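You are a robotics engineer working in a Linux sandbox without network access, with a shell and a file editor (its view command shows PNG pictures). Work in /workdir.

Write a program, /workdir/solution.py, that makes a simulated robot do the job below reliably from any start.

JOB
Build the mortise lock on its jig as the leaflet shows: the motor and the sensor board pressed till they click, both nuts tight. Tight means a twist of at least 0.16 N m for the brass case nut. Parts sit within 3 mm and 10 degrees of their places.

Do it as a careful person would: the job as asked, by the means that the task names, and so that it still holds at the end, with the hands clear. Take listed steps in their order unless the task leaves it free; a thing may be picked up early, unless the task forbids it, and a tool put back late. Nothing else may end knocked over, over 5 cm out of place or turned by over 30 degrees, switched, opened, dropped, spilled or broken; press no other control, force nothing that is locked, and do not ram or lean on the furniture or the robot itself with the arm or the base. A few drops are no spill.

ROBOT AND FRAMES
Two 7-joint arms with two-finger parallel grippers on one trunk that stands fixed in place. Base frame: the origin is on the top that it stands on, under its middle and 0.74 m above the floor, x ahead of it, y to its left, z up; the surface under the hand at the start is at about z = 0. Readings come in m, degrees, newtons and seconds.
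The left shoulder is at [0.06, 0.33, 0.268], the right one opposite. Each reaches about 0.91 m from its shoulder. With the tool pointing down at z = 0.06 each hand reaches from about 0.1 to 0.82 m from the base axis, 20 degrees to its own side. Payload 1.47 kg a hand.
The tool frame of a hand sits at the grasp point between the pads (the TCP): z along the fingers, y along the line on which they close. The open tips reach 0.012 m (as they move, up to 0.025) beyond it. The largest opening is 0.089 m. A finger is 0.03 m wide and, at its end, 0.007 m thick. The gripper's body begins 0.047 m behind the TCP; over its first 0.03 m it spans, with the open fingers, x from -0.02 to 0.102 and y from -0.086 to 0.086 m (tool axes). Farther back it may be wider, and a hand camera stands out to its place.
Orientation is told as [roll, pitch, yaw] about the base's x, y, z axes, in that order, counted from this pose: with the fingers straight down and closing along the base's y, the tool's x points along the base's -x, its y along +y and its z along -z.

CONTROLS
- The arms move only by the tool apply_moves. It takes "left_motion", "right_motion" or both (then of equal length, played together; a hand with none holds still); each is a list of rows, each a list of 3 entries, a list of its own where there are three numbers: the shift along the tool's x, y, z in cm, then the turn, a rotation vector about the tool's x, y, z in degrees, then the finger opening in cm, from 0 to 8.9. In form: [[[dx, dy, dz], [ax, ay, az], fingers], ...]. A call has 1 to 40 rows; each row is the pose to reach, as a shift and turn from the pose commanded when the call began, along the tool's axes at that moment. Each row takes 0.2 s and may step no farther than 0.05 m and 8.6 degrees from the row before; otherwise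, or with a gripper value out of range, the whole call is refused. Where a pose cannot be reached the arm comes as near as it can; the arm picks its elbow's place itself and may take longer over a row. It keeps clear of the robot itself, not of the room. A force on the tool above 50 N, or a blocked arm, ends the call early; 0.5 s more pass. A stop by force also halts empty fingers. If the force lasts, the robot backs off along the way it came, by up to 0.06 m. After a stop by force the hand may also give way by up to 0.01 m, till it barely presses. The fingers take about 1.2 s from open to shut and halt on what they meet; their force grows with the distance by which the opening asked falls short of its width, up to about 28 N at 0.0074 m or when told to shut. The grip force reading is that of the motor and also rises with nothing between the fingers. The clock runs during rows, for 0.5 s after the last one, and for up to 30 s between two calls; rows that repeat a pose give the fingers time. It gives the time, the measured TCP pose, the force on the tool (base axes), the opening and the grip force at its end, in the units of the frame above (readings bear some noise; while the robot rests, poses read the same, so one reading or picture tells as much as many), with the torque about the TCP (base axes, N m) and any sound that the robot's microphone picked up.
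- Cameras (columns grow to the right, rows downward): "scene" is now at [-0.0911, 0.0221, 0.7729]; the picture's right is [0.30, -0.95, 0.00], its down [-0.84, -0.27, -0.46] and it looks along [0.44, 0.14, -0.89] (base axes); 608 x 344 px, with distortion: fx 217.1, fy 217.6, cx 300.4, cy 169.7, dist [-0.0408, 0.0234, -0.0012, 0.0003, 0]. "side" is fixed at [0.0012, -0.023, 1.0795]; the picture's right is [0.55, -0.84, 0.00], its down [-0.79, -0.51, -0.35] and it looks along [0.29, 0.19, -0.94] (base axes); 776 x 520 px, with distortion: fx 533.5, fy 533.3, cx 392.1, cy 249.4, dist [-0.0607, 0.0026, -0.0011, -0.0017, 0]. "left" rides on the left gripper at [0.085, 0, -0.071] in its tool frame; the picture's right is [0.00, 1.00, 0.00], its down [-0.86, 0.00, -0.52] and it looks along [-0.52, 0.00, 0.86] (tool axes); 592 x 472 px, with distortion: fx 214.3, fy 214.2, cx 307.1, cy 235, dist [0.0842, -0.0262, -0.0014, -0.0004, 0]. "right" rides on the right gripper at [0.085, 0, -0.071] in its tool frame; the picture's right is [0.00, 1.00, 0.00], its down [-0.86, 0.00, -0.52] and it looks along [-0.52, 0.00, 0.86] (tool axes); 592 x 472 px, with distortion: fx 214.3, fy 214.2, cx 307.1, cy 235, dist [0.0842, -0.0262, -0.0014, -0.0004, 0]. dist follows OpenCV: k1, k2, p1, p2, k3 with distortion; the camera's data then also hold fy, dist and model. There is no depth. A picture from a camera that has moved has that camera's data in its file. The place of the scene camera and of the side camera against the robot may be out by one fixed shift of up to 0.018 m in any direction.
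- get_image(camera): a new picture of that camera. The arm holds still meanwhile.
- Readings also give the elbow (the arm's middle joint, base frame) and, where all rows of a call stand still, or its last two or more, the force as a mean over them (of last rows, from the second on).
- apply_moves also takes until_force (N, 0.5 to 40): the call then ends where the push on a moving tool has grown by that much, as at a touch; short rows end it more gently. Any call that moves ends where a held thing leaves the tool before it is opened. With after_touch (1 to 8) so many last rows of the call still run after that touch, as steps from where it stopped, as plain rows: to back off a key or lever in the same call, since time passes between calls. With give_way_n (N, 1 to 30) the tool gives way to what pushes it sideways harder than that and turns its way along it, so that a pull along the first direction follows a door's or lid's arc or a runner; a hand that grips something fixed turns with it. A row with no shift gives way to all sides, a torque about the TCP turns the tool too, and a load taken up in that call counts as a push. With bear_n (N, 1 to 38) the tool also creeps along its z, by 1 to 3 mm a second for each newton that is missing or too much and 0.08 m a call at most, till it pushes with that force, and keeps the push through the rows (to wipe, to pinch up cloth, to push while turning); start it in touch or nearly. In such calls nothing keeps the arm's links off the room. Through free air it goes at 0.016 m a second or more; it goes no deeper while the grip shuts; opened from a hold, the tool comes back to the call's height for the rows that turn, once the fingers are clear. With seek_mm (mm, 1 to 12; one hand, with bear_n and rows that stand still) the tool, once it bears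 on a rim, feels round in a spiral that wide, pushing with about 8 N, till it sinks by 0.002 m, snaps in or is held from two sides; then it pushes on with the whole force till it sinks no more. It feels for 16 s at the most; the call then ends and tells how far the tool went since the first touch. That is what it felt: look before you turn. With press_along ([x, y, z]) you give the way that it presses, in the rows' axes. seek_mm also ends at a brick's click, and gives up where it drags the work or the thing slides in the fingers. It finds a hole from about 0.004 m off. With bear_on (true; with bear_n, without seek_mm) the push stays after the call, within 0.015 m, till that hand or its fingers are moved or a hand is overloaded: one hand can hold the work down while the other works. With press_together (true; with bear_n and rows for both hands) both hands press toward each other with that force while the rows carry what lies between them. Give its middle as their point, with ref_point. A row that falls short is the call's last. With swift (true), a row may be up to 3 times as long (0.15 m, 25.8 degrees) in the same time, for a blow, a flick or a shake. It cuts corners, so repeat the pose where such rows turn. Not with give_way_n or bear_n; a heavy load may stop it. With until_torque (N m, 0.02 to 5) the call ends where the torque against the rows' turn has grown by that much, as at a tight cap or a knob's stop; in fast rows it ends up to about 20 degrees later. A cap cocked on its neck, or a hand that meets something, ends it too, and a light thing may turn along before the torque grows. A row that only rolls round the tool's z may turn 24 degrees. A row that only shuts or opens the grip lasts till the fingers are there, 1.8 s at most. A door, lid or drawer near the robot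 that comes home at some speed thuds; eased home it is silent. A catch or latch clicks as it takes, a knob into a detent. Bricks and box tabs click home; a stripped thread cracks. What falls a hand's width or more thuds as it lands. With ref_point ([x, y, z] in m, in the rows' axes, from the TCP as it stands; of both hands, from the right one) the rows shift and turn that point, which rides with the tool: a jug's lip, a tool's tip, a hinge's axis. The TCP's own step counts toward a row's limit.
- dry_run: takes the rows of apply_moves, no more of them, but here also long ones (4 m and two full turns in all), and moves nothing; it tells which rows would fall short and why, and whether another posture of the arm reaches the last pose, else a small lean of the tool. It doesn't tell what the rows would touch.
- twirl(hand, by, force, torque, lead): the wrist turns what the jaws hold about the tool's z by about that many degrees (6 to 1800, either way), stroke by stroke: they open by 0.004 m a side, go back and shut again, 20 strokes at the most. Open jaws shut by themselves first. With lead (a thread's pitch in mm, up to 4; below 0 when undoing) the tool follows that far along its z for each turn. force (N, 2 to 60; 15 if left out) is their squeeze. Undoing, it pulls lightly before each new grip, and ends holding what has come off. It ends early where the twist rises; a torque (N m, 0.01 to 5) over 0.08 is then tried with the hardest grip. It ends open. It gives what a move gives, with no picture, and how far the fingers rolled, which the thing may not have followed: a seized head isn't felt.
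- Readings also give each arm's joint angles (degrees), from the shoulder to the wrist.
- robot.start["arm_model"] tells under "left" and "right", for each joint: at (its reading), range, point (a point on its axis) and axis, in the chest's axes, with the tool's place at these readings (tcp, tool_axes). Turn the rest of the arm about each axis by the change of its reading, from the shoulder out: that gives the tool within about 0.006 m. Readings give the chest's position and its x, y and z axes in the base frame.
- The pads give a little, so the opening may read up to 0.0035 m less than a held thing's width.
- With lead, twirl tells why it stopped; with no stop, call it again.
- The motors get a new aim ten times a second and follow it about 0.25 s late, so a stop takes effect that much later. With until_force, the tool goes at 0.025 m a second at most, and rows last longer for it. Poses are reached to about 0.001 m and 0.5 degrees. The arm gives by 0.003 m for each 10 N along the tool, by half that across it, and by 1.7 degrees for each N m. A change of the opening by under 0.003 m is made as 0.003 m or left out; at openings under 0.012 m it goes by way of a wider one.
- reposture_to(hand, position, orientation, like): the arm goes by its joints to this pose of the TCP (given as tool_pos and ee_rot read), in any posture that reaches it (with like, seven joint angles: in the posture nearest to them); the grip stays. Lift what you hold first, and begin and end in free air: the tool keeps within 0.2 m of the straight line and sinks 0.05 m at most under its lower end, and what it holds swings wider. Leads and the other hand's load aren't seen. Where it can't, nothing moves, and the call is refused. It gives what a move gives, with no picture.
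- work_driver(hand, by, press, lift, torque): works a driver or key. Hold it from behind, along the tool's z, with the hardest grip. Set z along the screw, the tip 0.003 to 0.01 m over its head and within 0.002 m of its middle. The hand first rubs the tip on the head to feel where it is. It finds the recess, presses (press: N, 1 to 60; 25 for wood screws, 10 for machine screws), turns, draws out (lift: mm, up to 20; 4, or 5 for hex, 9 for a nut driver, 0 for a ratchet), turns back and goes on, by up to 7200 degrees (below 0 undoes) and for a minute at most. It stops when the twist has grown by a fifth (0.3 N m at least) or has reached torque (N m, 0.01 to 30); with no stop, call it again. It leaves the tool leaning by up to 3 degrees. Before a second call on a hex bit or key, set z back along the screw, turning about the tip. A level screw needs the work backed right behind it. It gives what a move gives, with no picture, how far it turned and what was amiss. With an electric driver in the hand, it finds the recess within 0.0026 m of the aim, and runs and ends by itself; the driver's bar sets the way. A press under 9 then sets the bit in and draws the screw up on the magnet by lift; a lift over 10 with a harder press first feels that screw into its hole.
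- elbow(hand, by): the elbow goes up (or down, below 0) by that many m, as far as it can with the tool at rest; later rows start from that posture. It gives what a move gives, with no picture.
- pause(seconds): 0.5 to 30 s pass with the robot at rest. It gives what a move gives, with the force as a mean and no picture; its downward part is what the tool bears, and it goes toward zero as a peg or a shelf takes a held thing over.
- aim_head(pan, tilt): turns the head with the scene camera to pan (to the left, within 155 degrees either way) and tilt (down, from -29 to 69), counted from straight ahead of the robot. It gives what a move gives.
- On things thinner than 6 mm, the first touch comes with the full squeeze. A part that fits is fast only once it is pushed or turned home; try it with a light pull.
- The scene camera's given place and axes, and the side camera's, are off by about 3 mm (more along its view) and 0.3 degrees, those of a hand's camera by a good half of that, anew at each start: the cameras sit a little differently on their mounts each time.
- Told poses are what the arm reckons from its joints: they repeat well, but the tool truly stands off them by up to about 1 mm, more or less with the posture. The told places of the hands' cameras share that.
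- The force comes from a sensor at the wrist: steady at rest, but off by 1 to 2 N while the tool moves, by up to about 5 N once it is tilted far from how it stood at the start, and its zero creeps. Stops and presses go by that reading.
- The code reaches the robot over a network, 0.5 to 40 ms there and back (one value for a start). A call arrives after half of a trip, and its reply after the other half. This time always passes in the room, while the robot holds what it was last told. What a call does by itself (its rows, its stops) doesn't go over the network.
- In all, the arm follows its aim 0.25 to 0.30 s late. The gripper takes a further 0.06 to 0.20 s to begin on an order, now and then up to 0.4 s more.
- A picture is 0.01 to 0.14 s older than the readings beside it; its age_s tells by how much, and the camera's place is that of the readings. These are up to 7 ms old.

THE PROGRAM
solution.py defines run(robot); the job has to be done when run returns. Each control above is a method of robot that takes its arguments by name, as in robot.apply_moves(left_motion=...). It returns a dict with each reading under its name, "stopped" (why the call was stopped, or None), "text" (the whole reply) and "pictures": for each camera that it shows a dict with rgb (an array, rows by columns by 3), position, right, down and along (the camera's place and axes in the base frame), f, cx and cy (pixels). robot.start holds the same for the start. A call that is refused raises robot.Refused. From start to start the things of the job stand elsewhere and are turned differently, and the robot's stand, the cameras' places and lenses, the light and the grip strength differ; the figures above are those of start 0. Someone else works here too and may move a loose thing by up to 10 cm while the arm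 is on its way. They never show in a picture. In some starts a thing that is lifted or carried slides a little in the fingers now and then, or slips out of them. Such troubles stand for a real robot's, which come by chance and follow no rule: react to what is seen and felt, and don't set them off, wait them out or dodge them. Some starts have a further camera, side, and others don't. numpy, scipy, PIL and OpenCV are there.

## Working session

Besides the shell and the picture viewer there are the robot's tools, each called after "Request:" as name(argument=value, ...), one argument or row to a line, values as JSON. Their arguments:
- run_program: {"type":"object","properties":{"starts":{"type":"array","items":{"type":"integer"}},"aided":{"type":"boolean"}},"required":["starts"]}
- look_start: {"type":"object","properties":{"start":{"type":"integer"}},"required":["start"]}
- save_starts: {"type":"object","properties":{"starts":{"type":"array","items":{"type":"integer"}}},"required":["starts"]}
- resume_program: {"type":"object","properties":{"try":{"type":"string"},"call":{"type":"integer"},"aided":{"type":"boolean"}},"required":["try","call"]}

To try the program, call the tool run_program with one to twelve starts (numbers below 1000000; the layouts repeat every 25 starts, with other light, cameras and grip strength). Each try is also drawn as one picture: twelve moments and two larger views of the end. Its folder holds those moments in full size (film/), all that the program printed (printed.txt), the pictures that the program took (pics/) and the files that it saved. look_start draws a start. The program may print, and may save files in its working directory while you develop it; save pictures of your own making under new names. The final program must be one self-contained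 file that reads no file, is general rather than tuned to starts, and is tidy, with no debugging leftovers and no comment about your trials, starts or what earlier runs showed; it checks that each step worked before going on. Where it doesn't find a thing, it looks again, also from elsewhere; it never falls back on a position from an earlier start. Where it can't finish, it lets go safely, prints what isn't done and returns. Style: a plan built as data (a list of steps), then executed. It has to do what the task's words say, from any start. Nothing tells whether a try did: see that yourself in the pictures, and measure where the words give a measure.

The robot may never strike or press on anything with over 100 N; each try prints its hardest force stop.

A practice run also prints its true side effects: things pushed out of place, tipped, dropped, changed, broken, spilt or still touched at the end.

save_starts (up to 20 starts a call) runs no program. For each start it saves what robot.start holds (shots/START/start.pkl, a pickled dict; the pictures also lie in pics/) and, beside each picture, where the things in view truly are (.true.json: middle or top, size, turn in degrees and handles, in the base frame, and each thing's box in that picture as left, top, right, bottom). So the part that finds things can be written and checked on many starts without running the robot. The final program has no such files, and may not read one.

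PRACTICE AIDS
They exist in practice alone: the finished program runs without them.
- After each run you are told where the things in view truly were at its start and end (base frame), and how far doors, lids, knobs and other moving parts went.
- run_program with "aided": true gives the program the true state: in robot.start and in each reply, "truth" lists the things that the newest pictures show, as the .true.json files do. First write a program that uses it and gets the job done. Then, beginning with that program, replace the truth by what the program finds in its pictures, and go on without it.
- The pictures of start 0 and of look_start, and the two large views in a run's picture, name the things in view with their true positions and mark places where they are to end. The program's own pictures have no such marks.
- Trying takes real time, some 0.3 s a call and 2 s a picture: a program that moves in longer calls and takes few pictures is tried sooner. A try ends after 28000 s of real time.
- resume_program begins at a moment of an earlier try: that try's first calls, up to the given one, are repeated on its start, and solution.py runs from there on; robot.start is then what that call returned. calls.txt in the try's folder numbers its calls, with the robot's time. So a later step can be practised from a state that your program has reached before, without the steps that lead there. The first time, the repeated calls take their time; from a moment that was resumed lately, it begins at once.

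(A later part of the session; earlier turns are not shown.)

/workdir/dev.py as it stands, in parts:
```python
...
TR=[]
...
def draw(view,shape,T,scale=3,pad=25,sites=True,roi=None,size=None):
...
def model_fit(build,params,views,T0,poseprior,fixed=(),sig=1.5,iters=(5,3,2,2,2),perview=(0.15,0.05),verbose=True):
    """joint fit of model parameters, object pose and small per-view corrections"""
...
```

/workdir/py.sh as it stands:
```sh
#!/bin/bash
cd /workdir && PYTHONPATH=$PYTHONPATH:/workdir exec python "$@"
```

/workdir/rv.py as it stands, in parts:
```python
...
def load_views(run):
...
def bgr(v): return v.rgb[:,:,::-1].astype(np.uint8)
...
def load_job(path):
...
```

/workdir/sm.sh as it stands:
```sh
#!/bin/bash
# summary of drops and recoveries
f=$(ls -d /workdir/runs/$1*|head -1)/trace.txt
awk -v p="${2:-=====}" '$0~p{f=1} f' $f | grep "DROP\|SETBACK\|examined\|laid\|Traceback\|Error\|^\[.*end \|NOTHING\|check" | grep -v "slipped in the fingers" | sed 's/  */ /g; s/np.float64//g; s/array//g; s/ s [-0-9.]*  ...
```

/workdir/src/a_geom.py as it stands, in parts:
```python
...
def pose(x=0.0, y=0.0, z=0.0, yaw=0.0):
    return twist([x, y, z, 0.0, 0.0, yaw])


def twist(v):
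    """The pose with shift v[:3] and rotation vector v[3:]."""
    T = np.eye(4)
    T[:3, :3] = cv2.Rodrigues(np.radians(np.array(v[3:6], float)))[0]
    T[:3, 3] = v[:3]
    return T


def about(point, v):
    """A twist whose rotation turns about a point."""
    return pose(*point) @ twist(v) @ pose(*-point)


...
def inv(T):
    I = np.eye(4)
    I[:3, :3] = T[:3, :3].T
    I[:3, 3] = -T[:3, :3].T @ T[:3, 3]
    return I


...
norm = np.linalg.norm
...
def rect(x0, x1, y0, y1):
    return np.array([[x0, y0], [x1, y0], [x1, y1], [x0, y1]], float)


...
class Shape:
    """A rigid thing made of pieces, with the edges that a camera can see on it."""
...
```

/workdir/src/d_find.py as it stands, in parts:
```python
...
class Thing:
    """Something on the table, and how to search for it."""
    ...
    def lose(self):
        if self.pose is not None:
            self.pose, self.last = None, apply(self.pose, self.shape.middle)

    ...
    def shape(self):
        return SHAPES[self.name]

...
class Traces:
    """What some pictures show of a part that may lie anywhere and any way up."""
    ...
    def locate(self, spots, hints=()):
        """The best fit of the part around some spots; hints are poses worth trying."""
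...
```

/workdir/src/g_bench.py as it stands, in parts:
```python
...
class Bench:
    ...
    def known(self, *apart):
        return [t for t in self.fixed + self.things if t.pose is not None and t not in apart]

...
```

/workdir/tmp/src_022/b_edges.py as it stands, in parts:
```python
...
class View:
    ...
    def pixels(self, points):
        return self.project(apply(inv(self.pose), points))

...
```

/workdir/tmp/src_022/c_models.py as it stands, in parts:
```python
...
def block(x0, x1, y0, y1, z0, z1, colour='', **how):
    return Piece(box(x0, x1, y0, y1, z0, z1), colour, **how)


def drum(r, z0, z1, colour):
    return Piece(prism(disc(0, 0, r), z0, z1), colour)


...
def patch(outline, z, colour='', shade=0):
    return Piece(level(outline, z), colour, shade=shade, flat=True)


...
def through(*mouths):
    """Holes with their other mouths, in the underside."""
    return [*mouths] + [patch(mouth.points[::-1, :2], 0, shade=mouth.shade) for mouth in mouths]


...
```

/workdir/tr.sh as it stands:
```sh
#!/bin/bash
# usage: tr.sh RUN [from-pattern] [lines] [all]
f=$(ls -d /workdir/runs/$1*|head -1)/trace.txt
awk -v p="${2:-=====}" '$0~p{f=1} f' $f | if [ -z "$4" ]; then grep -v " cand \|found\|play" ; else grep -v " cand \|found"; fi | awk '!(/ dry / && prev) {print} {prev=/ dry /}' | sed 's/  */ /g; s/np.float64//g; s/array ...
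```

```bash
cd /workdir && sed -i 's/grep -v "slipped in the fingers"/grep -v "slipped in the fingers\\| dry \\|worth 0.0"/; s/ err \\[[^]]*\\] TRUE/ TRUE/' sm.sh && sed -i "s#s/array//g;#s/array//g; s/ err .[^]]*. TRUE/ TRUE/; s/[][(),]//g; s/\\\\([0-9]\\\\.[0-9][0-9]\\\\?\\\\) /\\\\1 /g;#" sm.sh; W=150 ./sm.sh 023_start2 "^.1660 " 40;  for s in 4 7; do echo == $s; W=150 ./sm.sh 023_start$s ===== 90 | grep -v check; done
```

```text
1660 2010s note SETBACK the nut is stuck
1673 2024s examined nut 338.94 205.85 53.25 worth 0.51 m 0.76 338.8 205.85 43.56 0.46 7.7  TRUE 339. 206. 52. 0 464. -8. 9. 0 next 0.29 0.29
1691 2046s note SETBACK the nut is stuck
1704 2060s examined nut 338.91 206.4 53.96 worth 0.50 m 0.76 338.81 205.72 43.56 0.24 28.32 TRUE 339. 206. 52. 0 464. -8. 9. 0 next 0.28 0.28
1722 2082s note SETBACK the nut is stuck
1736 2097s examined nut 338.82 206.23 53.96 worth 0.48 m 0.74 338.84 205.78 43.68 0.25 126.46 TRUE 339. 206. 52. 0 464. -8. 9. 0 next 0.27 0.27
1753 2115s note SETBACK the nut is stuck
1766 2128s examined nut 338.87 205.73 53.08 worth 0.50 m 0.76 338.99 205.81 43.69 0.15 3.4  TRUE 339. 206. 52. 0 464. -8. 9. 0 next 0.28 0.28
1784 2149s note SETBACK the nut is stuck
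1798 2165s examined nut 338.93 205.94 52.99 worth 0.49 m 0.74 338.76 205.69 43.58 0.19 6.23 TRUE 339. 206. 52. 0 464. -8. 9. 0 next 0.27 0.27
1816 2186s note SETBACK the nut is stuck
1830 2202s examined nut 338.41 206.08 52.58 worth 0.48 m 0.74 338.85 205.82 43.6 0.07 104.51 TRUE 339. 206. 52. 0 464. -8. 9. 0 next 0.27 0.27
1848 2224s note SETBACK the nut is stuck
1862 2239s examined nut 338.75 205.83 52.8  worth 0.45 m 0.70 338.9 205.77 43.97 0.32 42.61 TRUE 339. 206. 52. 0 464. -8. 9. 0 next 0.24 0.24
1880 2260s note SETBACK the nut is stuck
1894 2276s examined nut 338.84 206.16 53.17 worth 0.49 m 0.76 338.78 205.74 43.6 0.23 4.61 TRUE 339. 206. 52. 0 464. -8. 9. 0 next 0.28 0.27
1912 2299s note SETBACK the nut is stuck
1925 2312s examined nut 339.25 205.22 53.6  worth 0.50 m 0.76 338.94 205.37 43.63 0.31 42.82 TRUE 339. 206. 52. 0 464. -8. 9. 0 next 0.29 0.29
1963 2514s check nut m 0.67 -0.41 -0.42 -0.34 0.22 1.52 0.  err  -0.27 -0.03 0.46 162.04 0. 
1979 2528s DROP nut row 0/3 464.4 -8. 67.2 90. 0.32 w 0.0
1993 2543s examined nut 464.44 -8. 38.6  worth 0.53 m 0.76 464.48 -7.39 -0.26 0.32 122.81 TRUE 339. 206. 46. 0 464. -7. 9. 0 next 0.2 0.19
2031 2747s check nut m 0.66 -0.14 0.29 -0.2 -0.17 0.5 -0.  err  0.07 0.22 0.6 42.96 0. 
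2051 2766s DROP bar row 5/13 390.6 365.7 118.4 128.8 0.32 w 0.0
2065 2780s examined bar 390.37 366.12 77.2  worth 0.64 m 0.72 437. 312.9 3.75 89.69 -75.58 TRUE 468. 321. 4. 90 next 0.53 0.51
2076 2796s examined bar 467.99 320.87 3.92 worth 0.54 m 0.64 437.32 312.61 3.64 89.62 104.47 TRUE 468. 321. 4. 90 next 0.43 0.38
2104 2839s examined bar 468.3 320.61 3.85 worth 0.53 m 0.64 437.38 312.69 3.63 89.66 104.44 TRUE 468. 321. 4. 90 next 0.36 0.32
2124 2862s note SETBACK there is no free way for the left hand
2125 2864s note SETBACK the left arm did not get through: None
2126 2865s note SETBACK the left arm did not get through: None
2127 2865s note SETBACK the left arm did not get through: None
2128 2866s note SETBACK the left arm did not get through: None
2129 2867s note SETBACK the left arm did not get through: None
2130 2868s note SETBACK the left arm did not get through: None
2131 2868s note SETBACK the left arm did not get through: None
2132 2869s note SETBACK the left arm did not get through: None
2133 2870s note SETBACK the left arm did not get through: None
2134 2871s note SETBACK the left arm did not get through: None
2135 2871s note SETBACK the left arm did not get through: None
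2136 2872s note SETBACK the left arm did not get through: None
2137 2873s note SETBACK the left arm did not get through: None
== 4
190 193s note SETBACK the dead bolt is not rightly between the fingers
205 210s examined dead bolt 255.66 405.57 8.65 worth 0.87 m 0.74  310.77 430.06 0.51 0.31 -160.94 TRUE 311. 429. 9. 0 next 0.47 0.47
231 242s DROP dead bolt row 1/31 {'until_force': 5}  334.3 166.3 81.6 -179.6 0.51 w 0.0
246 259s examined dead bolt 307.14 166.2 59.31 worth 0.56 m 0.64 307.87 166.92 15.26 0.21 -89.89 TRUE 308. 166. 24. 0 next 0.41 0.35
270 296s DROP follower row 2/3 302.9 203.3 84.2 -89.6 0.14 w 0.0
284 311s examined follower 302.64 219.63 61.97 worth 0.21 m 0.66 302.72 206.33 15.27 1.39 -90.78 TRUE 303. 219. 25. 0 next 0.19 0.18
597 644s laid early -0.1 260.25 -36.76 -0.08 0.19 -29.98 hand  242.9 -66.8 29.7 -119.26 30.01
658 714s DROP black gear row 8/10 336. 177.2 88.1 75.4 0.  w 0.0
672 728s examined black gear 334.66 171.82 59.6  worth 0.48 m 0.62 344.24 174.74 34.25 23.56 93.8  TRUE 341. 174. 41. 23 next 0.23 0.23
696 760s DROP black gear row 0/3 319.5 114. 87.9 75.4 0.14 w 0.0
710 774s examined black gear 318.03 107.98 59.81 worth 0.29 m 0.41 314.8 145.95 21.84 4.98 -42.82 TRUE 315. 143. 29. 50 next 0.28 0.28
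723 797s note SETBACK the black gear is not rightly between the fingers
738 812s examined black gear 315.77 145.49 29.81 worth 0.45 m 0.62  316.14 149.5 23.93 46.59 -177.4  TRUE 316. 143. 29. 47 next 0.23 0.23
861 951s DROP sleeve row 3/8 330.9 242.3 95. 60.1 0.3 w 0.0
875 965s examined sleeve 331.07 242.23 67.2  worth 0.42 m 0.60 331.95 221.09 21.1 86.8 160.57 TRUE 328. 211. 21. 90 340. 206. 25. 0 next 0.24 0.21
875 965s note SETBACK there is no way to take the sleeve
887 1006s examined sleeve 328.61 211.68 21.65 worth 0.41 m 0.61 331.66 220.72 21.58 86.23 -20.07 TRUE 328. 211. 21. 90 340. 206. 25. 0 next 0.19 0.19
887 1006s note SETBACK there is no way to take the sleeve
899 1046s examined sleeve 328.24 211.35 22.23 worth 0.40 m 0.60 324.58 202.45 21.12 89.85 158.79 TRUE 328. 211. 21. 90 340. 206. 25. 0 next 0.2 0.18
899 1046s note SETBACK there is no way to take the sleeve
911 1087s examined sleeve 328.2 211.77 21.15 worth 0.42 m 0.62 332.03 221.03 21.4 89.99 -22.5  TRUE 328. 211. 21. 90 340. 206. 25. 0 next 0.17 0.16
911 1087s note SETBACK there is no way to take the sleeve
923 1127s examined sleeve 328.2 211.79 21.4  worth 0.43 m 0.64 324.91 202.44 21.82 89.91 159.06 TRUE 328. 211. 21. 90 340. 206. 25. 0 next 0.22 0.2
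923 1127s note SETBACK there is no way to take the sleeve
935 1168s examined sleeve 328.48 211.78 21.83 worth 0.43 m 0.62 331.39 220.98 21.04 87.5 161.31 TRUE 328. 211. 21. 90 340. 206. 25. 0 next 0.18 0.18
935 1168s note SETBACK there is no way to take the sleeve
947 1208s examined sleeve 328.19 211.52 21.48 worth 0.39 m 0.58 331.61 220.97 21.18 88.04 -18.84 TRUE 328. 211. 21. 90 340. 206. 25. 0 next 0.19 0.16
947 1208s note SETBACK there is no way to take the sleeve
959 1249s examined sleeve 328.38 211.51 21.53 worth 0.44 m 0.63 331.87 220.87 21.27 87.26 -20.56 TRUE 328. 211. 21. 90 340. 206. 25. 0 next 0.2 0.19
959 1249s note SETBACK there is no way to take the sleeve
971 1289s examined sleeve 328.38 211.51 21.75 worth 0.43 m 0.62 331.88 220.81 21.45 86.46 159.08 TRUE 328. 211. 21. 90 340. 206. 25. 0 next 0.23 0.2
971 1289s note SETBACK there is no way to take the sleeve
983 1330s examined sleeve 328.31 211.49 22.06 worth 0.40 m 0.61 331.66 221.14 21.41 89.7 -21.3  TRUE 328. 211. 21. 90 340. 206. 25. 0 next 0.2 0.2
983 1330s note SETBACK there is no way to take the sleeve
995 1370s examined sleeve 328.03 211.82 21.46 worth 0.40 m 0.61 324.96 202.45 21.62 88.41 158.86 TRUE 328. 211. 21. 90 340. 206. 25. 0 next 0.2 0.18
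995 1370s note SETBACK there is no way to take the sleeve
1007 1411s examined sleeve 328.58 211.77 21.89 worth 0.39 m 0.58 331.58 220.78 21.27 86.77 160.17 TRUE 328. 211. 21. 90 340. 206. 25. 0 next 0.18 0.17
1007 1411s note SETBACK there is no way to take the sleeve
1019 1451s examined sleeve 328.17 211.4 21.83 worth 0.39 m 0.59 331.88 220.75 21.49 87.59 159.57 TRUE 328. 211. 21. 90 340. 206. 25. 0 next 0.21 0.18
1019 1451s note SETBACK there is no way to take the sleeve
1031 1492s examined sleeve 328.4 211.39 21.91 worth 0.40 m 0.60 331.82 220.87 21.32 87.37 -20.31 TRUE 328. 211. 21. 90 340. 206. 25. 0 next 0.2 0.15
1031 1492s note SETBACK there is no way to take the sleeve
1043 1532s examined sleeve 328.37 211.49 21.78 worth 0.41 m 0.61 324.35 202.72 21.56 89.89 -21.57 TRUE 328. 211. 21. 90 340. 206. 25. 0 next 0.21 0.19
1043 1532s note SETBACK there is no way to take the sleeve
1047 1568s end cpu 870 mem 413
== 7
113 135s laid early 0.3 300.49 373.23 0.19 3.51 0.22 hand  312. 373.4 31.5 -179.39 4. 
172 191s laid early 0.4  178.57 36.11 0.45 0.1 -150.2  hand 175.7 41.1 30.5 119.31 14.9 
224 239s DROP dead bolt row 2/3  434.7 661.9 60.3 -152.4 0.1 w 0.0
239 256s examined dead bolt 410.19 649.09 39.35 worth 0.83 m 0.76 413.89 649.26 0.98 0.8 -63.84 TRUE 413. 649. 9. 0 next 0.36 0.27
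256 281s DROP dead bolt row 1/3  437.5 660.9 60.7 -153.9 0.1 w 0.0
271 297s examined dead bolt 413.07 648.82 38.45 worth 0.84 m 0.76 415.19 650.47 0.8 0.7 -63.78 TRUE 414. 650. 9. 0 next 0.37 0.26
353 401s note SETBACK the follower does not go into its seat
360 413s laid early 2.7 283.27 431.58 2.75 0.3 -30.  hand 284. 431.3 38.9 151.4 1.3
416 464s DROP brass tumbler row 0/3  383. 352.2 70.7 -176.8 0.22 w 0.0
431 481s examined brass tumbler 396.15 355.41 47.29 worth 0.83 m 0.77 397.49 353.32 16.66 0.46 -86.96 TRUE 397. 356. 18. 0 next 0.7 0.7
579 618s laid early -0.1  159.95 -107.68 -0.1 0.2 29.99 hand  158.7 -108.3 35.3 -151.23 15.11
625 683s DROP sensor board row 1/2  335.7 124.5 63.6 -179.11 3.31 w 0.0
643 706s examined sensor board 345.04 124.63 39.68 worth 0.33 m 0.54 342.06 128.32 17.33 16.37 -90.96 TRUE  next 0.2 0.2
654 748s note SETBACK the fingers met something over the sensor board
668 764s examined sensor board 341.49 127.92 21.66 worth 0.34 m 0.53 340.09 127.73 18.44 22.74 -89.88 TRUE  next 0.23 0.21
679 804s note SETBACK the fingers met something over the sensor board
693 819s examined sensor board 342.22 127.73 23.25 worth 0.37 m 0.56 339.88 127.43 18.69 23.39 -89.24 TRUE  next 0.24 0.23
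716 870s examined sensor board 342.63 127.01 25.11 worth 0.35 m 0.55 339.8 127.6 18.51 23.17 -89.49 TRUE  next 0.23 0.23
739 922s examined sensor board 342.49 127.02 24.94 worth 0.38 m 0.57 339.83 127.34 18.58 23.3 -89.03 TRUE  next 0.21 0.21
762 973s examined sensor board 342.57 127. 25.01 worth 0.35 m 0.55 339.96 127.48 18.43 23.04 -89.52 TRUE  next 0.22 0.22
785 1025s examined sensor board 342.65 126.95 24.87 worth 0.36 m 0.55 339.92 127.39 18.98 23.37 -89.45 TRUE  next 0.22 0.19
808 1076s examined sensor board 342.66 126.96 25.41 worth 0.36 m 0.56 339.92 127.41 18.68 24.07 -88.94 TRUE  next 0.23 0.2
831 1128s examined sensor board 342.74 126.98 25.07 worth 0.36 m 0.55 339.75 127.38 18.54 23.2 -89.53 TRUE  next 0.22 0.22
854 1180s examined sensor board 342.46 126.91 24.97 worth 0.37 m 0.56 339.96 127.66 18.78 23.12 -89.61 TRUE  next 0.22 0.22
877 1232s examined sensor board 342.66 127.16 25.22 worth 0.34 m 0.54 342.54 127.66 18.08 14.45 -89.86 TRUE  next 0.23 0.21
890 1277s note SETBACK there is no way to take the sensor board
906 1330s examined sensor board 342.42 128.25 21.32 worth 0.36 m 0.56 339.93 127.59 18.84 22.61 -89.94 TRUE  next 0.22 0.21
929 1382s examined sensor board 342.58 127.12 25.3  worth 0.34 m 0.54 340.06 127.4 18.66 22.65 -89.37 TRUE  next 0.22 0.22
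942 1426s end cpu 595 mem 404
```

```bash
cd /workdir && for s in 6 8; do echo == $s; W=150 ./sm.sh 023_start$s ===== 120 | grep -v check; done
```

```text
== 6
113 124s DROP spring row 7/23 437.9 378.9 90.1 -86.5 0.14 w 0.0
127 138s examined spring 438.17 374.54 68.39 worth 0.63 m 0.79 489.01 401.83 0.61 1.56 0.25 TRUE 489. 403. 6. 11 next 0.11 0.1
149 172s laid early 0.7 415.59 272.71 0.58 3.7 0.15 hand  427.6 272.7 29.6 -179.5 3.7
206 223s DROP latch bolt row 5/9 268.7 240.3 90.3 179.3 0.28 w 0.0
221 240s examined latch bolt 256.3 240.33 67.06 worth 0.52 m 0.63 306.01 236.34 20.67 1.14 -26.9  TRUE 306. 237. 29. 0 next 0.29 0.28
313 337s laid early -0.1 295.47 410.02 -0.13 0.15 -90.08 hand  295.3 409.6 35.8 -120.11 15.1 
657 680s DROP sleeve row 2/3 265.8 140.7 97.7 45. 0.22 w 0.0
671 694s examined sleeve 265.86 140.66 69.7  worth 0.33 m 0.65 265.2 140.77 15.2 0.48 -98.11 TRUE 265. 141. 25. 0 339. 206. 25. 0 next 0.18 0.16
763 934s DROP nut row 0/3  328.6 -259.4 68.1 90.1 0.22 w 0.0
777 948s examined nut  328.65 -259.33 39.  worth 0.67 m 0.86  327.6 -260.02 0.29 0.56 -77.99 TRUE  327. -259. 9. 0 339. 206. 46. 0 next 0.24 0.23
855 1170s end cpu 94 mem 410
== 8
113 130s DROP spring row 3/12  272.4 310.3 66.3 -132.9 0.28 w 0.0
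127 145s examined spring 269.51 307.09 44.48 worth 0.57 m 0.76 277.41 317.92 0.37 3.81 -35.1  TRUE 278. 318. 6. 60 next 0.3 0.24
149 182s laid early 0.0 314.64 354.72 0.03 0.1 -29.6  hand  322. 367.7 25.3 -121.2 0.1
204 228s DROP latch bolt row 0/11  353. 473.3 65.2 -124.8 0.22 w 0.0
219 245s examined latch bolt 344.61 461.49 42.52 worth 0.76 m 0.72 335.45 526.36 0.73 1.91 -37.1  TRUE 336. 527. 9. 0 next 0.22 0.19
241 275s laid early -0.1 272.96 572.34 -0.1 0. -29.85 hand  269.6 566.5 27.4 -119.9 0. 
263 294s DROP latch bolt row 10/13  271. 238.5 82.5 -179.9 0.22 w 0.0
278 311s examined latch bolt 256.28 238.69 59.65 worth 0.43 m 0.66 285.64 264.62 31.83 163.32 58.18 TRUE 285. 263. 23. 163 next 0.2 0.2
301 348s laid early 1.0 291.25 460.54 14.66 101.92 46.93 hand  290.7 471.4 29.8 -100.67 19.79
326 379s laid early 0.7 290.95 455.96 3.26 11.89 -90.02 hand 290.9 471.3 23.5 90.64 63.11
380 432s DROP dead bolt row 1/4  482.8 668.6 76.2 -120.5 0.1 w 0.0
395 448s examined dead bolt 496.09 691.91 53.7  worth 0.80 m 0.72 495.69 691.38 0.55 0.68 150.55 TRUE 496. 692. 9. 0 next 0.45 0.45
426 488s examined dead bolt 495.6 691.11 39.1  worth 0.75 m 0.69 495.74 690.95 0.67 0.9 151.43 TRUE 496. 692. 9. 0 next 0.41 0.41
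483 568s laid early 0.2 275.9 457.41 0.18 0.17 60.05 hand  280.4 465.5 32.1 -121.72 15.11
546 632s DROP brass tumbler row 0/3 391.4 351.7 70.3 179.9 0.32 w 0.0
561 649s examined brass tumbler 405.14 353.91 48.34 worth 0.77 m 0.71 405.99 351.71 16.67 0.76 -90.64 TRUE 406. 354. 18. 0 next 0.64 0.64
616 709s DROP blue tumbler row 10/13  219.2 163.9 76. -179.4 0.2 w 0.0
631 725s examined blue tumbler 234.77 165.96 53.85 worth 0.81 m 0.68 191.85 145.2 3.74 179.55 -93.08 TRUE 193. 148. 2. 180 next 0.74 0.73
655 762s laid early 1.5 135.27 97.38 15.99 89.93 -20.25 hand  145.7 116.2 34.8 -109.07 31.29
677 793s DROP blue tumbler row 1/3 131. 79.2 62. 67.06 17.52 w 0.0
687 804s examined blue tumbler 133.65 94.5 42.19 worth 0.38 m 0.75 136.17 94.6 15.71 89.55 -19.15 TRUE 135. 93. 13. 90 next 0.33 0.33
709 832s laid early 0.8 134.62 94.9 4.15 12. 59.92 hand 141.4 106.7 24.6 60.23 63. 
817 940s examined sensor board  375.4 -235.76 37.01 worth 0.67 m 0.72  375.6 -236.69 -0.34 0.35 -106.56 TRUE  376. -236. 8. 0 next 0.27 0.24
873 1008s DROP motor row 8/19 335.4 -32.7 74.1 -62.7 0.14 w 0.0
887 1022s examined motor 340.93 -44.1 49.47 worth 0.60 m 0.67  328.6 -74.35 -0.07 1.56 -169.35 TRUE 329. -74. 8. 0 next 0.49 0.49
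978 1129s DROP white gear row 0/7 206.4 108.4 73.3 135. 0.28 w 0.0
993 1145s examined white gear 208.25 106.58 45.31 worth 0.79 m 0.72 197.79 89.42 0.18 0.23 -77.73 TRUE 198. 90. 8. 0 next 0.11 0.11
1117 1284s DROP cover row 17/26 312.5 79.3 102. 133.5 0.1 w 0.0
1132 1301s examined cover 316.39 81.3 70.15 worth 0.26 m 0.46 360.81 39.47 36.94 156.48 22.55 TRUE 343. 34. 32. 23 next 0.11 0.1
1132 1301s note SETBACK there is no way to take the cover
1144 1322s examined cover 358.54 44.99 24.1  worth 0.60 m 0.66  340.19 38.79 19.64 23.27 -157.59 TRUE 343. 34. 32. 23 next 0.45 0.45
1168 1357s DROP cover row 2/3  303. 166. 105.4 -180. 0.3 w 0.0
1183 1374s examined cover 303.94 169.57 74.02 worth 0.21 m 0.49 304.41 169.54 46.33 171.93 89.81 TRUE 303. 170. 40. 11 next 0.2 0.14
1303 1555s examined cover 376.31 780.74 46.  worth 0.16 m 0.33 380.17 831.21 29.65 178.32 179.08 TRUE 303. 170. 40. 11 next 0.15 0.13
1303 1555s note SETBACK there is no way to take the cover
1315 1576s examined cover 306.04 169.41 32.28 worth 0.21 m 0.51 304.47 169.91 46.05 172.07 89.9  TRUE 303. 170. 40. 11 next 0.21 0.21
1435 1758s examined cover 376.31 780.74 46.  worth 0.25 m 0.45 454.2 829.62 30.47 177.7 179.5  TRUE 303. 170. 40. 11 next 0.23 0.21
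1446 1772s note SETBACK there is no way to take the cover
1458 1794s examined cover 306.07 169.81 31.98 worth 0.22 m 0.52 304.54 169.42 46. 172.18 89.95 TRUE 303. 170. 40. 11 next 0.22 0.14
1458 1794s note SETBACK there is no way to take the cover
1470 1818s examined cover 306.12 169.33 31.94 worth 0.42 m 0.69 304.84 169.33 26.83 10.56 -89.45 TRUE 303. 170. 40. 11 next 0.36 0.36
1620 2270s end cpu 355 mem 426
```

```bash
cd /workdir && for d in runs/0{1[4-9],2}*; do f=$d/trace.txt; [ -f $f ] || continue; echo "$(basename $d) carries $(grep -c gripped $f) left $(grep -c 'held thing left' $f) drops $(grep -c DROP $f) slides $(grep 'slid?' $f | awk '{for(i=1;i<=NF;i++) if($i=="px" && $(i+1)>2) n++} END{print n+0}')"; done; grep -h "held thing left" runs/023*/trace.txt | cut -c1-150; W=200 ./tr.sh 023_start7 "===== 3 follower 0" 40 all | grep -v "play left.*F .* w 34"
```

```text
014_start1 carries 8 left 1 drops 0 slides 0
015_start1 carries 1 left 0 drops 0 slides 0
016_start0 carries 16 left 0 drops 0 slides 0
016_start2 carries 17 left 0 drops 0 slides 0
016_start3 carries 8 left 2 drops 0 slides 0
016_start4 carries 10 left 0 drops 0 slides 0
016_start5 carries 14 left 1 drops 0 slides 0
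016_start6 carries 0 left 0 drops 0 slides 0
017_start10 carries 0 left 0 drops 0 slides 0
017_start3 carries 0 left 0 drops 0 slides 0
017_start4 carries 0 left 0 drops 0 slides 0
017_start6 carries 0 left 0 drops 0 slides 0
017_start7 carries 0 left 0 drops 0 slides 0
017_start8 carries 0 left 0 drops 0 slides 0
018_start3 carries 19 left 0 drops 0 slides 0
018_start4 carries 19 left 0 drops 0 slides 0
018_start6 carries 18 left 0 drops 0 slides 0
018_start7 carries 21 left 0 drops 0 slides 0
018_start8 carries 18 left 0 drops 0 slides 0
019_start0 carries 0 left 0 drops 0 slides 0
020_start3 carries 6 left 0 drops 0 slides 0
021_start1 carries 22 left 2 drops 0 slides 0
021_start3 carries 26 left 0 drops 0 slides 0
022_start1 carries 5 left 2 drops 0 slides 1
022_start3 carries 21 left 0 drops 0 slides 1
022_start5 carries 19 left 0 drops 0 slides 0
022_start9 carries 0 left 0 drops 0 slides 0
023_start0 carries 13 left 0 drops 2 slides 0
023_start2 carries 46 left 0 drops 14 slides 0
023_start4 carries 18 left 0 drops 5 slides 1
023_start6 carries 22 left 0 drops 4 slides 0
023_start7 carries 15 left 0 drops 4 slides 0
023_start8 carries 37 left 2 drops 11 slides 0
[411 472s]   play left 3  stopped in row 3 (left hand): the held thing left the tool; the commanded pose is now the  [ 482.3  666.8   60.6 -119.4    0
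[802 924s]   play right 5  stopped in row 1 (right hand): the held thing left the tool; the commanded pose is now the [ 367.6  -233.8    62.5   163.6 
[306 342s] ===== 3 follower 0 cpu 45
[307 342s] way left cost 2.25 open 34.4 [ 292.06 321.23 37.41 -123.17 0. ] [303.4 205.74 52.41 90.14 0. ]
[315 349s] see follower m 0.65 c 0.90 [291.74 320.54 -0. 0. 57.87] d [ 0. 0. -0. -0. 0. -0.] err [ 0.63 0.22 -0.6 0.87 2. ]
[318 354s] gripped 24.8 of 24.4 [ 0.1 -0.3 0.3] 27.6
[319 354s] held m 0.60 n 256 [-0.23 0.03 -0. -0. 0. 2.05] err [-0.18 -0.58 -0.58 -1.18 2. ]
[320 354s] play left 2 {'until_force': 12} [ 291.5 320.4 44.8 -121.9 0.14] miss [-0.19 -0.01 0.6 -0.19] F [-0.3 -0.4 -1.2] w 24.8
[321 356s] play left 3 [ 291.4 320.4 67.4 -122. 0.1] miss [-0.25 -0.09 0. -0.09] F [ 0.2 -0.3 -0.8] w 24.8
[324 360s] play left 20 [301. 270.1 89.3 92.1 0.1] miss [ 0.55 -0.16 0.1 0.22] F [ 0.2 -0.4 -0.9] w 24.8
[328 363s] play left 3 [303.2 204.9 89.3 92.2 0.1] miss [0.79 0.27 0.1 0.12] F [ 0. -0.4 -0.8] w 24.8
[329 363s] jig m 0.70 [304.43 170. 15.13 -0.03 0.16 -90.01]
[329 363s] held m 0.55 n 254 [-0.06 0.06 -0.81 0. -0.07 -0.28] err [ 0.02 -0.59 0.15 -0.7 2. ]
[329 363s] slid? 0.55 -> 0.76 px 1.5 [-0.08 0.13 -1.24 0. 1.02 -0.79]
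[330 369s] play left 28 {'until_force': 5} stopped in row 26 (left hand): the force on the tool changed by as much as was asked; the [303.9 205.6 56.2 91.2 1.12] miss [-0.31 -0.29 -7.04 0.19] F [-0.1 
[330 369s] lowered True [-0.24 0.17 5.05 -0.19 0.07 -0.18] [-0.1 -0.2 0.8]
[331 370s] play left 5 {'until_force': 10} stopped in row 4 (left hand): the force on the tool changed by as much as was asked; the c [304.1 205.3 55.9 91.2 1.14] miss [ 0. -0.48 -6.75 0.19] F [-0.4 0
[331 370s] lowered True [ 0.06 0.3 4.75 -0.29 0.07 -0.18] [-0.4 0.1 0.5]
[332 371s] play left 2 [303.8 205.4 59.9 91.1 1.12] miss [ 0.01 -0.19 -0.04 0.29] F [ 0.2 -0.1 -0.8] w 24.8
[333 373s] play left 9 {'until_force': 5} stopped in row 7 (left hand): the force on the tool changed by as much as was asked; the c [303.5 205.1 55.7 91.2 1.12] miss [ 0.2 -0.28 -6.55 0.19] F [-0.2 -
[333 373s] lowered True [ 0.26 -0.23 4.55 -0.19 0.07 -0.18] [-0.2 -0.2 0.2]
[334 374s] play left 5 {'until_force': 10} stopped in row 5 (left hand): the force on the tool changed by as much as was asked; the c [303.4 205.1 55.3 91.3 1.1] miss [ 0.2 -0.18 -6.15 0.09] F [-0.3 -
[334 374s] lowered True [ 0.26 -0.21 4.15 0.01 0.08 -0.09] [-0.3 -0.1 -0.4]
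[335 375s] play left 2 [303.1 205.2 59.4 91.3 1.1] miss [ 0.2 0.12 -0.19 0.09] F [ 0.1 -0.3 -0.9] w 24.8
[336 377s] play left 8 {'until_force': 5} stopped in row 6 (left hand): the force on the tool changed by as much as was asked; the c [303.4 204.2 54.7 91.3 1.1] miss [ 0.31 0.22 -5.55 0.09] F [-0.2 -0
[336 377s] lowered True [ 1.16 -0.21 3.55 0.01 0.08 -0.09] [-0.2 -0.7 0.1]
[337 378s] play left 4 {'until_force': 10} stopped in row 4 (left hand): the force on the tool changed by as much as was asked; the c [303.2 204.3 54.6 91.3 1.1] miss [ 0.2 0.42 -5.45 0.09] F [-0.6 -0
[337 378s] lowered True [ 1.06 -0.41 3.45 0.01 0.08 -0.09] [-0.6 -0.4 0.1]
[338 379s] play left 2 [303.5 204.1 58.5 91.3 1.1] miss [ 0.51 0.12 -0.03 0.09] F [ 0.1 -0.3 -0.9] w 24.8
[339 381s] play left 9 {'until_force': 5} stopped in row 7 (left hand): the force on the tool changed by as much as was asked; the c [303.8 206.5 55.7 91.3 1.1] miss [-0.4 -0.19 -6.54 0.09] F [-0.1 -0
[339 381s] lowered True [-1.14 0.26 4.55 0.11 0.08 -0.09] [-0.1 -0.5 -0.2]
[340 383s] play left 5 {'until_force': 10} stopped in row 4 (left hand): the force on the tool changed by as much as was asked; the c [303.7 206.5 55.6 91.3 1.1] miss [-0.4 -0.09 -6.44 0.09] F [-0.4 -
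[340 383s] lowered True [-1.14 0.09 4.45 0.01 0.08 -0.09] [-0.4 -0.3 -0.1]
[341 384s] play left 2 [303.4 206.6 59.6 91.3 1.1] miss [-0.4 0.2 -0.13 0.09] F [ 0.2 -0.2 -0.9] w 24.8
[342 385s] play left 8 {'until_force': 5} stopped in row 7 (left hand): the force on the tool changed by as much as was asked; the c [303.1 205.2 55. 91.3 1.1] miss [ 0.12 -0.48 -5.85 0.09] F [ 0.1 -0
[342 385s] lowered True [ 0.16 -0.44 3.85 0.11 0.08 -0.09] [ 0.1 -0.4 0.3]
[343 387s] play left 4 {'until_force': 10} stopped in row 4 (left hand): the force on the tool changed by as much as was asked; the c [303.2 205.3 54.9 91.3 1.1] miss [ 0.02 -0.58 -5.75 0.09] F [ 0.3 
[343 387s] lowered True [ 0.06 -0.34 3.75 0.11 0.08 -0.09] [ 0.3 -0.5 -0.1]
```

```bash
cd /workdir && cat > tmp/v1.py <<'E'
from rv import *
V=load_views('023_start0')
ims=[]
for v in V[1:]:
    t=[t for t in v.m['truth'] if 'follower' in t['name']]
    if not t or v.m['step']!='follower' or v.m['held']: continue
    c=1000*np.array(t[0]['centre']);d=norm(c-v.pose[:3,3]);uv=v.pixels(c)
    if d<215 and t[0]['tilt']>70 and c[1]<0 and 60<uv[0]<530 and 50<uv[1]<330:
        r=int(36*214/d);x,y=uv.astype(int);im=cv2.resize(bgr(v)[y-r:y+r,x-r:x+r],(440,440),interpolation=cv2.INTER_CUBIC);im=np.clip(im*1.5,0,255).astype(np.uint8);cv2.putText(im,str(v.index),(3,15),0,.5,(0,255,255));ims.append(im)
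print(len(ims));ims=ims[:12];ims+=[ims[0]*0]*(-len(ims)%4)
cv2.imwrite('tmp/o.jpg',np.vstack([np.hstack(ims[i:i+4]) for i in range(0,len(ims),4)]))
E
./py.sh tmp/v1.py; cat tmp/multi.py tmp/m1.py | head -90
```

```text
17
from rv import *
import collections
INST=collections.defaultdict(list)
for f in glob.glob('tmp/inst_*.pkl'):
    for k,v in pickle.load(open(f,'rb')).items(): INST[k]+=v
def instances(names):
    runs=sorted({i[0] for n in names for i in INST[n]});out=collections.defaultdict(list)
    for run in runs:
        V=load_views(run)
        for n in names:
            for r,idx,T,G in INST[n]:
                if r==run: out[n].append(([V[i] for i in idx],T,G))
    return out
def multi_fit(build,params,inst,fixed=(),sig=1.0,iters=(3,3,2,2),spin=True):
    names=[k for k in params if k not in fixed];P=dict(params);m=len(names)
    views=[v for vs,T,G in inst for v in vs];Ts=[X.copy() for vs,T,G in inst for X in (T,T,G)];own=[i for i in range(len(inst)) for _ in range(3)]
    n=m+3*len(inst)+3*len(views);X=np.zeros(n)
    prior=np.r_[[sig]*m,[2,2,3 if spin else 1e-3]*len(inst),[0.2,0.2,0.01,0.2,0.2,0.01,0.3,0.3,1.5 if spin else 0.01]*len(inst)]
    for width in iters:
        shape=Shape(build(P));dV=[(np.concatenate([p.points for p in build({**P,k:P[k]+0.02})])-shape.points) for k in names];Js=[];S=[]
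        for vi,v in enumerate(views):
            a,b=m+3*own[vi],m+3*len(inst)+3*vi;d=X[a:a+3]+X[b:b+3]
            T=Ts[vi] if vi%3<2 else pose(*Ts[vi-1][:3,3],yaw_of(Ts[vi]) if not spin else yaw_of(Ts[vi])) if not spin else Ts[vi]
            C=inv(v.pose)@pose(d[0],d[1])@T@pose(yaw=d[2]);s=Sites(v,shape,C,width);S.append(s);J=np.zeros((len(s.t),n))
            for k,dv in enumerate(dV):
                dp=dv[shape.i[s.edge]]*(1-s.t[:,None])+dv[shape.j[s.edge]]*s.t[:,None]
                if np.any(dp): J[:,k]=((v.project(apply(C,s.points+dp))-s.uv)*s.normal).sum(1)/0.02
            for k,e in enumerate(0.02*np.eye(3)):
                J[:,a+k]=J[:,b+k]=s.shift(inv(v.pose)@pose(d[0]+e[0],d[1]+e[1])@T@pose(yaw=d[2]+e[2]))/0.02
            Js.append(J)
        J=np.concatenate(Js);off=np.concatenate([s.offset for s in S]);st=np.concatenate([s.strength for s in S]);ln=np.concatenate([s.length for s in S]);x=np.zeros(n)
        for sigma in np.geomspace(width/2,0.55,8):
            miss=off-(J@x)[:,None];like=st*np.exp(-0.5*(miss/sigma)**2);share=like/(like.sum(1,keepdims=True)+0.25);w=ln/5/sigma**2/4
            H=(J.T*w*share.sum(1))@J+np.diag(prior**-2.)
            x=x+np.linalg.solve(H,J.T@(w*(share*miss).sum(1))-(x+X)/prior**2)
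        X+=x
        for k,nm in enumerate(names):P[nm]+=x[k]
    match=(st*np.exp(-0.5*(miss/0.7)**2)).max(1)@ln/ln.sum()
    print('match',round(match,3),', '.join(f'{k}={P[k]:.1f}' for k in names))
    poses=[pose(*(X[m+3*own[vi]:][:2]+X[m+3*len(inst)+3*vi:][:2]))@Ts[vi]@pose(yaw=X[m+3*own[vi]+2]+X[m+3*len(inst)+3*vi+2]) for vi in range(len(views))]
    return P,views,poses
def sheet(shape,views,poses,which,size=300):
    ims=[]
    for i in which:
        im=np.clip((draw(views[i],shape,poses[i],pad=8,size=size)/255.)**0.7*255,0,255).astype(np.uint8);o=np.zeros((size+4,size+4,3),np.uint8);o[:im.shape[0],:im.shape[1]]=im;ims.append(o)
    return np.hstack(ims)
exec(open('tmp/multi.py').read())
I=instances(['motor','black gear','follower','dead bolt']);rows=[]
M={'motor':(lambda p:[Piece(np.r_[prism(rounded(-p['w'],p['w'],p['y0'],p['y1'],3),0,p['h0']),level(rounded(-p['t'],p['t'],p['ty0'],p['ty1'],2),p['h1'])],'steel'),block(-p['ww'],p['ww'],p['y1'],p['y2'],0,p['h2'],'white'),roller(p['r'],p['y2'],p['y3'],p['z'],'brass')],dict(w=10,y0=-31.5,y1=-9,h0=13.4,t=8.6,ty0=-30.1,ty1=-10.4,h1=14.8,ww=10,y2=7.3,h2=15,r=2.9,y3=31.5,z=8.5)),
'black gear':(lambda p:[drum(p['r'],0,p['h'],'black'),drum(p['rh'],p['h'],p['h2'],'black'),hole(0,0,p['ro'],p['h2'])],dict(r=11.9,h=10.1,rh=6.9,h2=16,ro=2.9)),
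'follower':(lambda p:[drum(p['r'],0,p['h'],'bronze'),block(p['x'],-11.8,-p['w'],p['w'],p['z0'],p['z1'],'bronze'),patch(rect(-p['s'],p['s'],-p['s'],p['s']),p['h'],shade=-1)],dict(r=12.2,h=18.8,x=-39,w=3.9,z0=12,z1=16.9,s=4.25)),
'dead bolt':(lambda p:[block(-p['w'],p['w'],p['y1'],p['y2'],0,p['h'],'steel'),block(-p['w2'],p['w2'],p['y0'],p['y1'],0,p['h2'],'steel'),pin(0,p['py'],2.9,3.9,p['ph']),patch(np.r_[disc(0,p['s1'],p['sr'],16)[:9],disc(0,p['s0'],p['sr'],16)[np.r_[8:16,0]]],p['h2'])],dict(w=16.9,y1=22,y2=44,h=13.6,w2=12.9,y0=-44,h2=3.9,py=2.9,ph=17.5,s1=-25,s0=-35.6,sr=3.4))}
for n,(b,P) in M.items():
    print(n,len(I[n]));multi_fit(b,P,I[n],fixed=list(P),spin=n!='black gear');P,v,T=multi_fit(b,P,I[n],spin=n!='black gear')
    rows.append(sheet(Shape(b(P)),v,T,[0,1,2,12,13,14]))
cv2.imwrite('tmp/v.jpg',np.vstack(rows))
```

View /workdir/tmp/o.jpg

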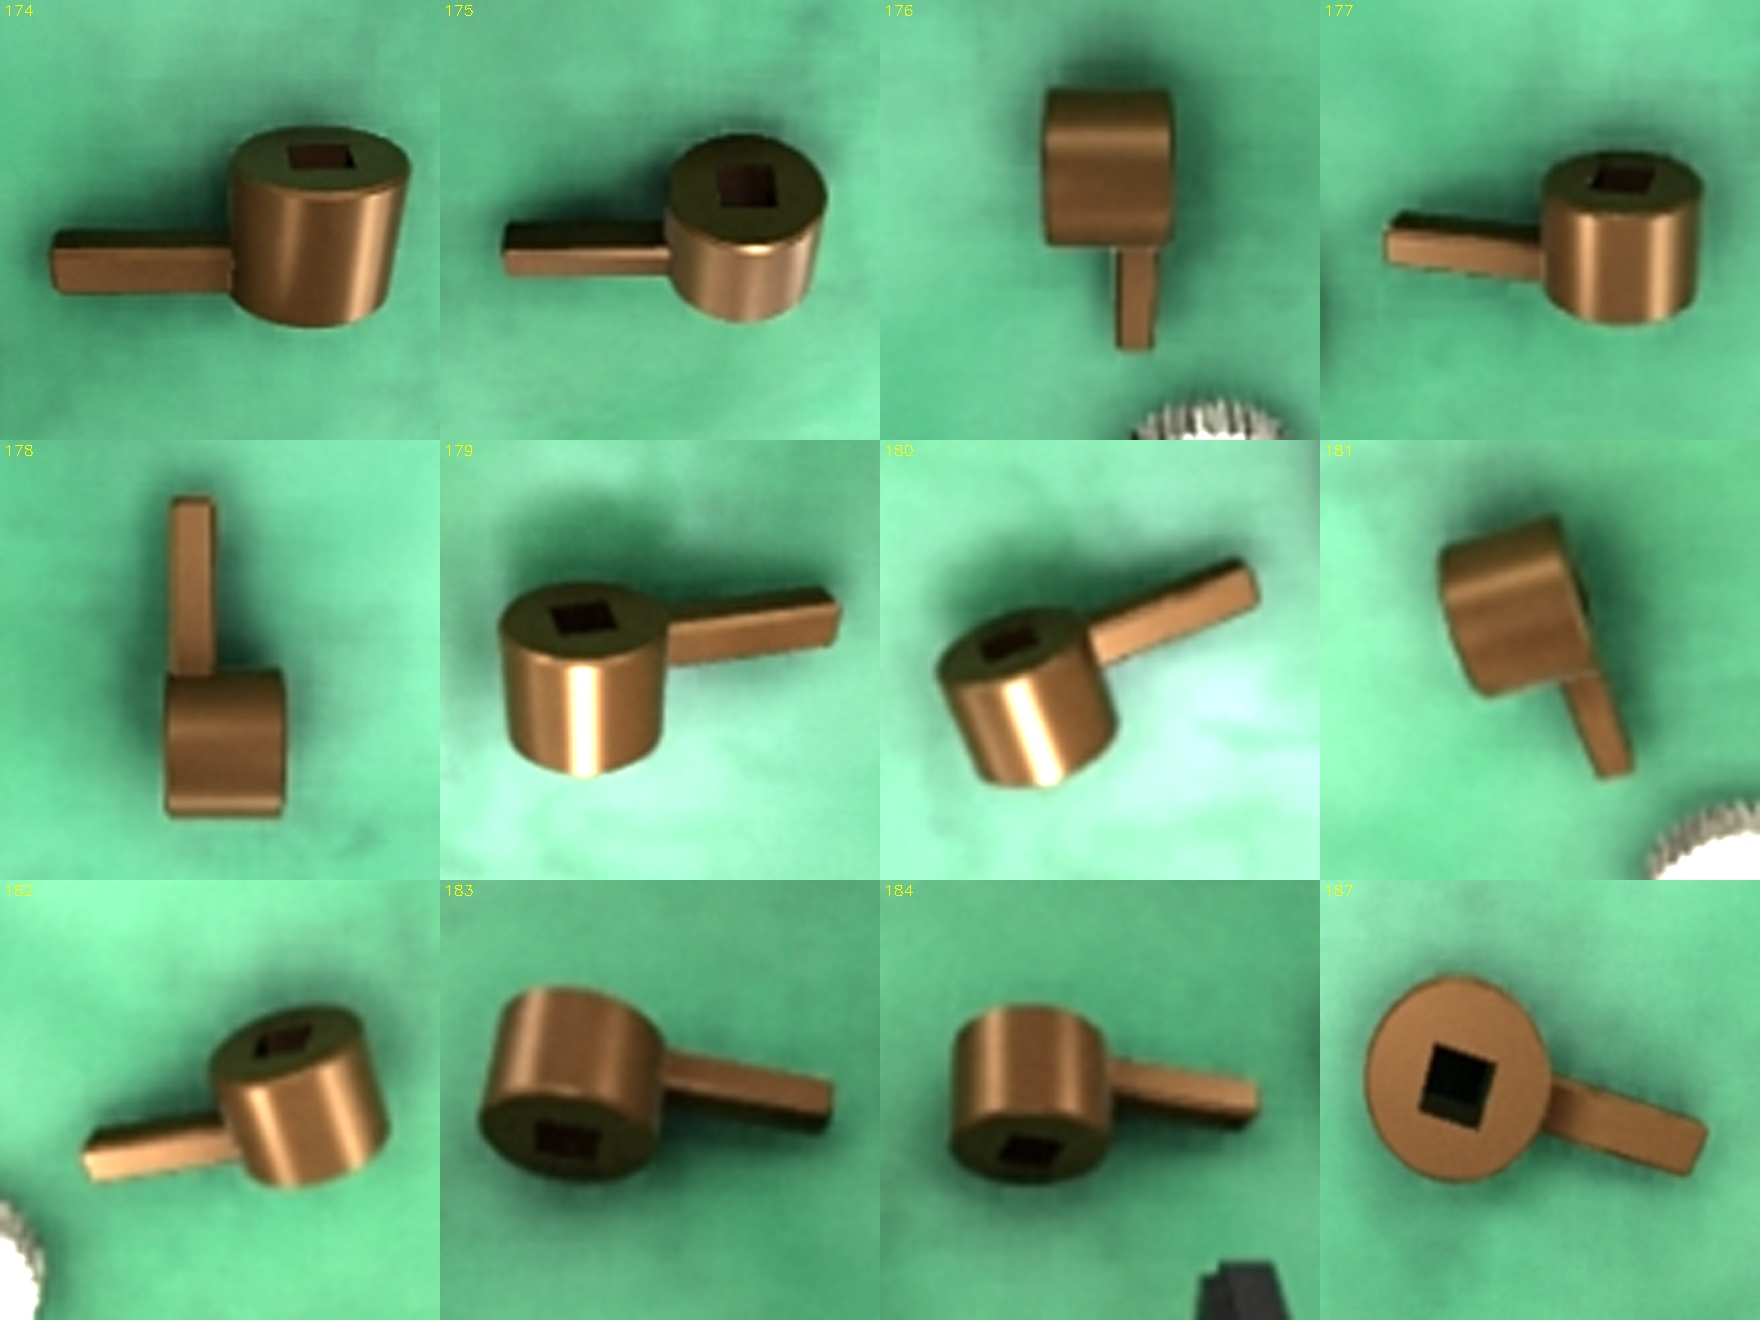

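```bash
cd /workdir && cat > tmp/v1.py <<'E'
from rv import *
V=load_views('023_start0')
for i in range(172,190): print(i,[(t['centre'],t['tilt'],t['yaw']) for t in V[i].m['truth'] if 'follower' in t['name']],end='; ')
part=Thing('follower',360,(14,))
b=lambda p:[drum(p['r'],0,p['h'],'bronze'),block(p['x'],-11.8,-p['w'],p['w'],p['z0'],p['z1'],'bronze'),*through(patch(rect(-p['s'],p['s'],-p['s'],p['s']),p['h'],shade=-1))]
P0=dict(r=12.2,h=19.6,x=-39,w=3.9,z0=12,z1=17.5,s=4.25)
job,step=load_job(sorted(glob.glob('runs/023_start0/state_*'))[6]);part=next(t for t in job.things if t.name=='follower');part.lose()
rows=[]
for idx in ((176,177,178),(181,182,183)):
    vs=[V[i] for i in idx];TR.clear()
    fit=Traces(vs,part,job.known(part)).locate(np.array([[285.,-68]]))
    g=sorted([a for a in TR if a[0]=='guess'],key=lambda a:-a[2].worth);print();print([(round(a[2].worth,2),round(a[2].match,2),*np.round(a[3:],2)) for a in g[:2]])
    for flip in (0,180):
        T=fit.pose@about(part.shape.middle,[0,0,0,flip,0,0])
        P,T,D=model_fit(b,P0,vs,T,[2,2,2,3,3,3],perview=(0.3,0.05))
        rows.append(np.hstack([cv2.resize(draw(v,Shape(b(P)),v.pose@twist(d)@inv(v.pose)@T,pad=6,size=300),(330,260)) for v,d in zip(vs,D)]))
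cv2.imwrite('tmp/o.jpg',np.vstack([np.hstack(rows[:2]),np.hstack(rows[2:])]))
E
./py.sh tmp/v1.py | sed 's/np.float64//g'
```

```text
172 [([0.151, 0.104, 0.037], 87, -47.0)]; 173 [([0.291, -0.076, 0.037], 88, -47.0)]; 174 [([0.292, -0.076, 0.009], 90, -48.0)]; 175 [([0.292, -0.076, 0.009], 90, -48.0)]; 176 [([0.285, -0.068, 0.009], 90, -43.0)]; 177 [([0.285, -0.068, 0.009], 90, -43.0)]; 178 [([0.285, -0.068, 0.009], 90, -43.0)]; 179 [([0.285, -0.068, 0.009], 90, -43.0)]; 180 [([0.285, -0.068, 0.009], 90, -43.0)]; 181 [([0.285, -0.068, 0.009], 90, -43.0)]; 182 [([0.285, -0.068, 0.009], 90, -43.0)]; 183 [([0.285, -0.068, 0.009], 90, -43.0)]; 184 [([0.285, -0.068, 0.009], 90, -43.0)]; 185 [([0.285, -0.068, 0.009], 90, -43.0)]; 186 [([0.292, -0.094, 0.038], 179, 73.0)]; 187 [([0.292, -0.095, 0.01], 180, 73.0)]; 188 [([0.292, -0.095, 0.01], 180, 73.0)]; 189 [([0.292, -0.095, 0.01], 180, 73.0)]; 
[((0.46), (0.72), (1.05), (0.8), (0.96), (0.91)), ((0.33), (0.57), (1.03), (0.64), (1.02), (0.92))]
match 0.825 pose [300.41 -69.17  13.05  79.72 -43.29 -22.47]
r=12.13, h=18.76(±0.2), x=-38.93(±0.3), w=3.35(±0.3), z0=11.40(±0.3), z1=17.93(±0.3), s=4.46(±0.3)
match 0.604 pose [287.81 -83.06  13.35 -89.29  24.45 -42.1 ]
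r=12.00, h=18.86(±0.2), x=-37.79(±0.4), w=3.58(±0.4), z0=11.98(±0.3), z1=16.67(±0.3), s=4.41(±0.3)

[((0.47), (0.65), (1.1), (0.81), (1.23), (0.92)), ((0.47), (0.65), (1.1), (0.81), (1.23), (0.92))]
match 0.774 pose [300.71 -69.53  12.26  80.21 -42.14 -23.39]
r=12.15, h=18.72(±0.2), x=-38.87(±0.3), w=3.28(±0.2), z0=10.86(±0.3), z1=17.42(±0.3), s=4.39(±0.2)
match 0.634 pose [288.07 -83.39  12.39 -89.1   25.14 -41.5 ]
r=12.04, h=18.83(±0.2), x=-38.54(±0.4), w=3.03(±0.3), z0=8.47(±0.3), z1=17.95(±0.3), s=4.36(±0.2)
```

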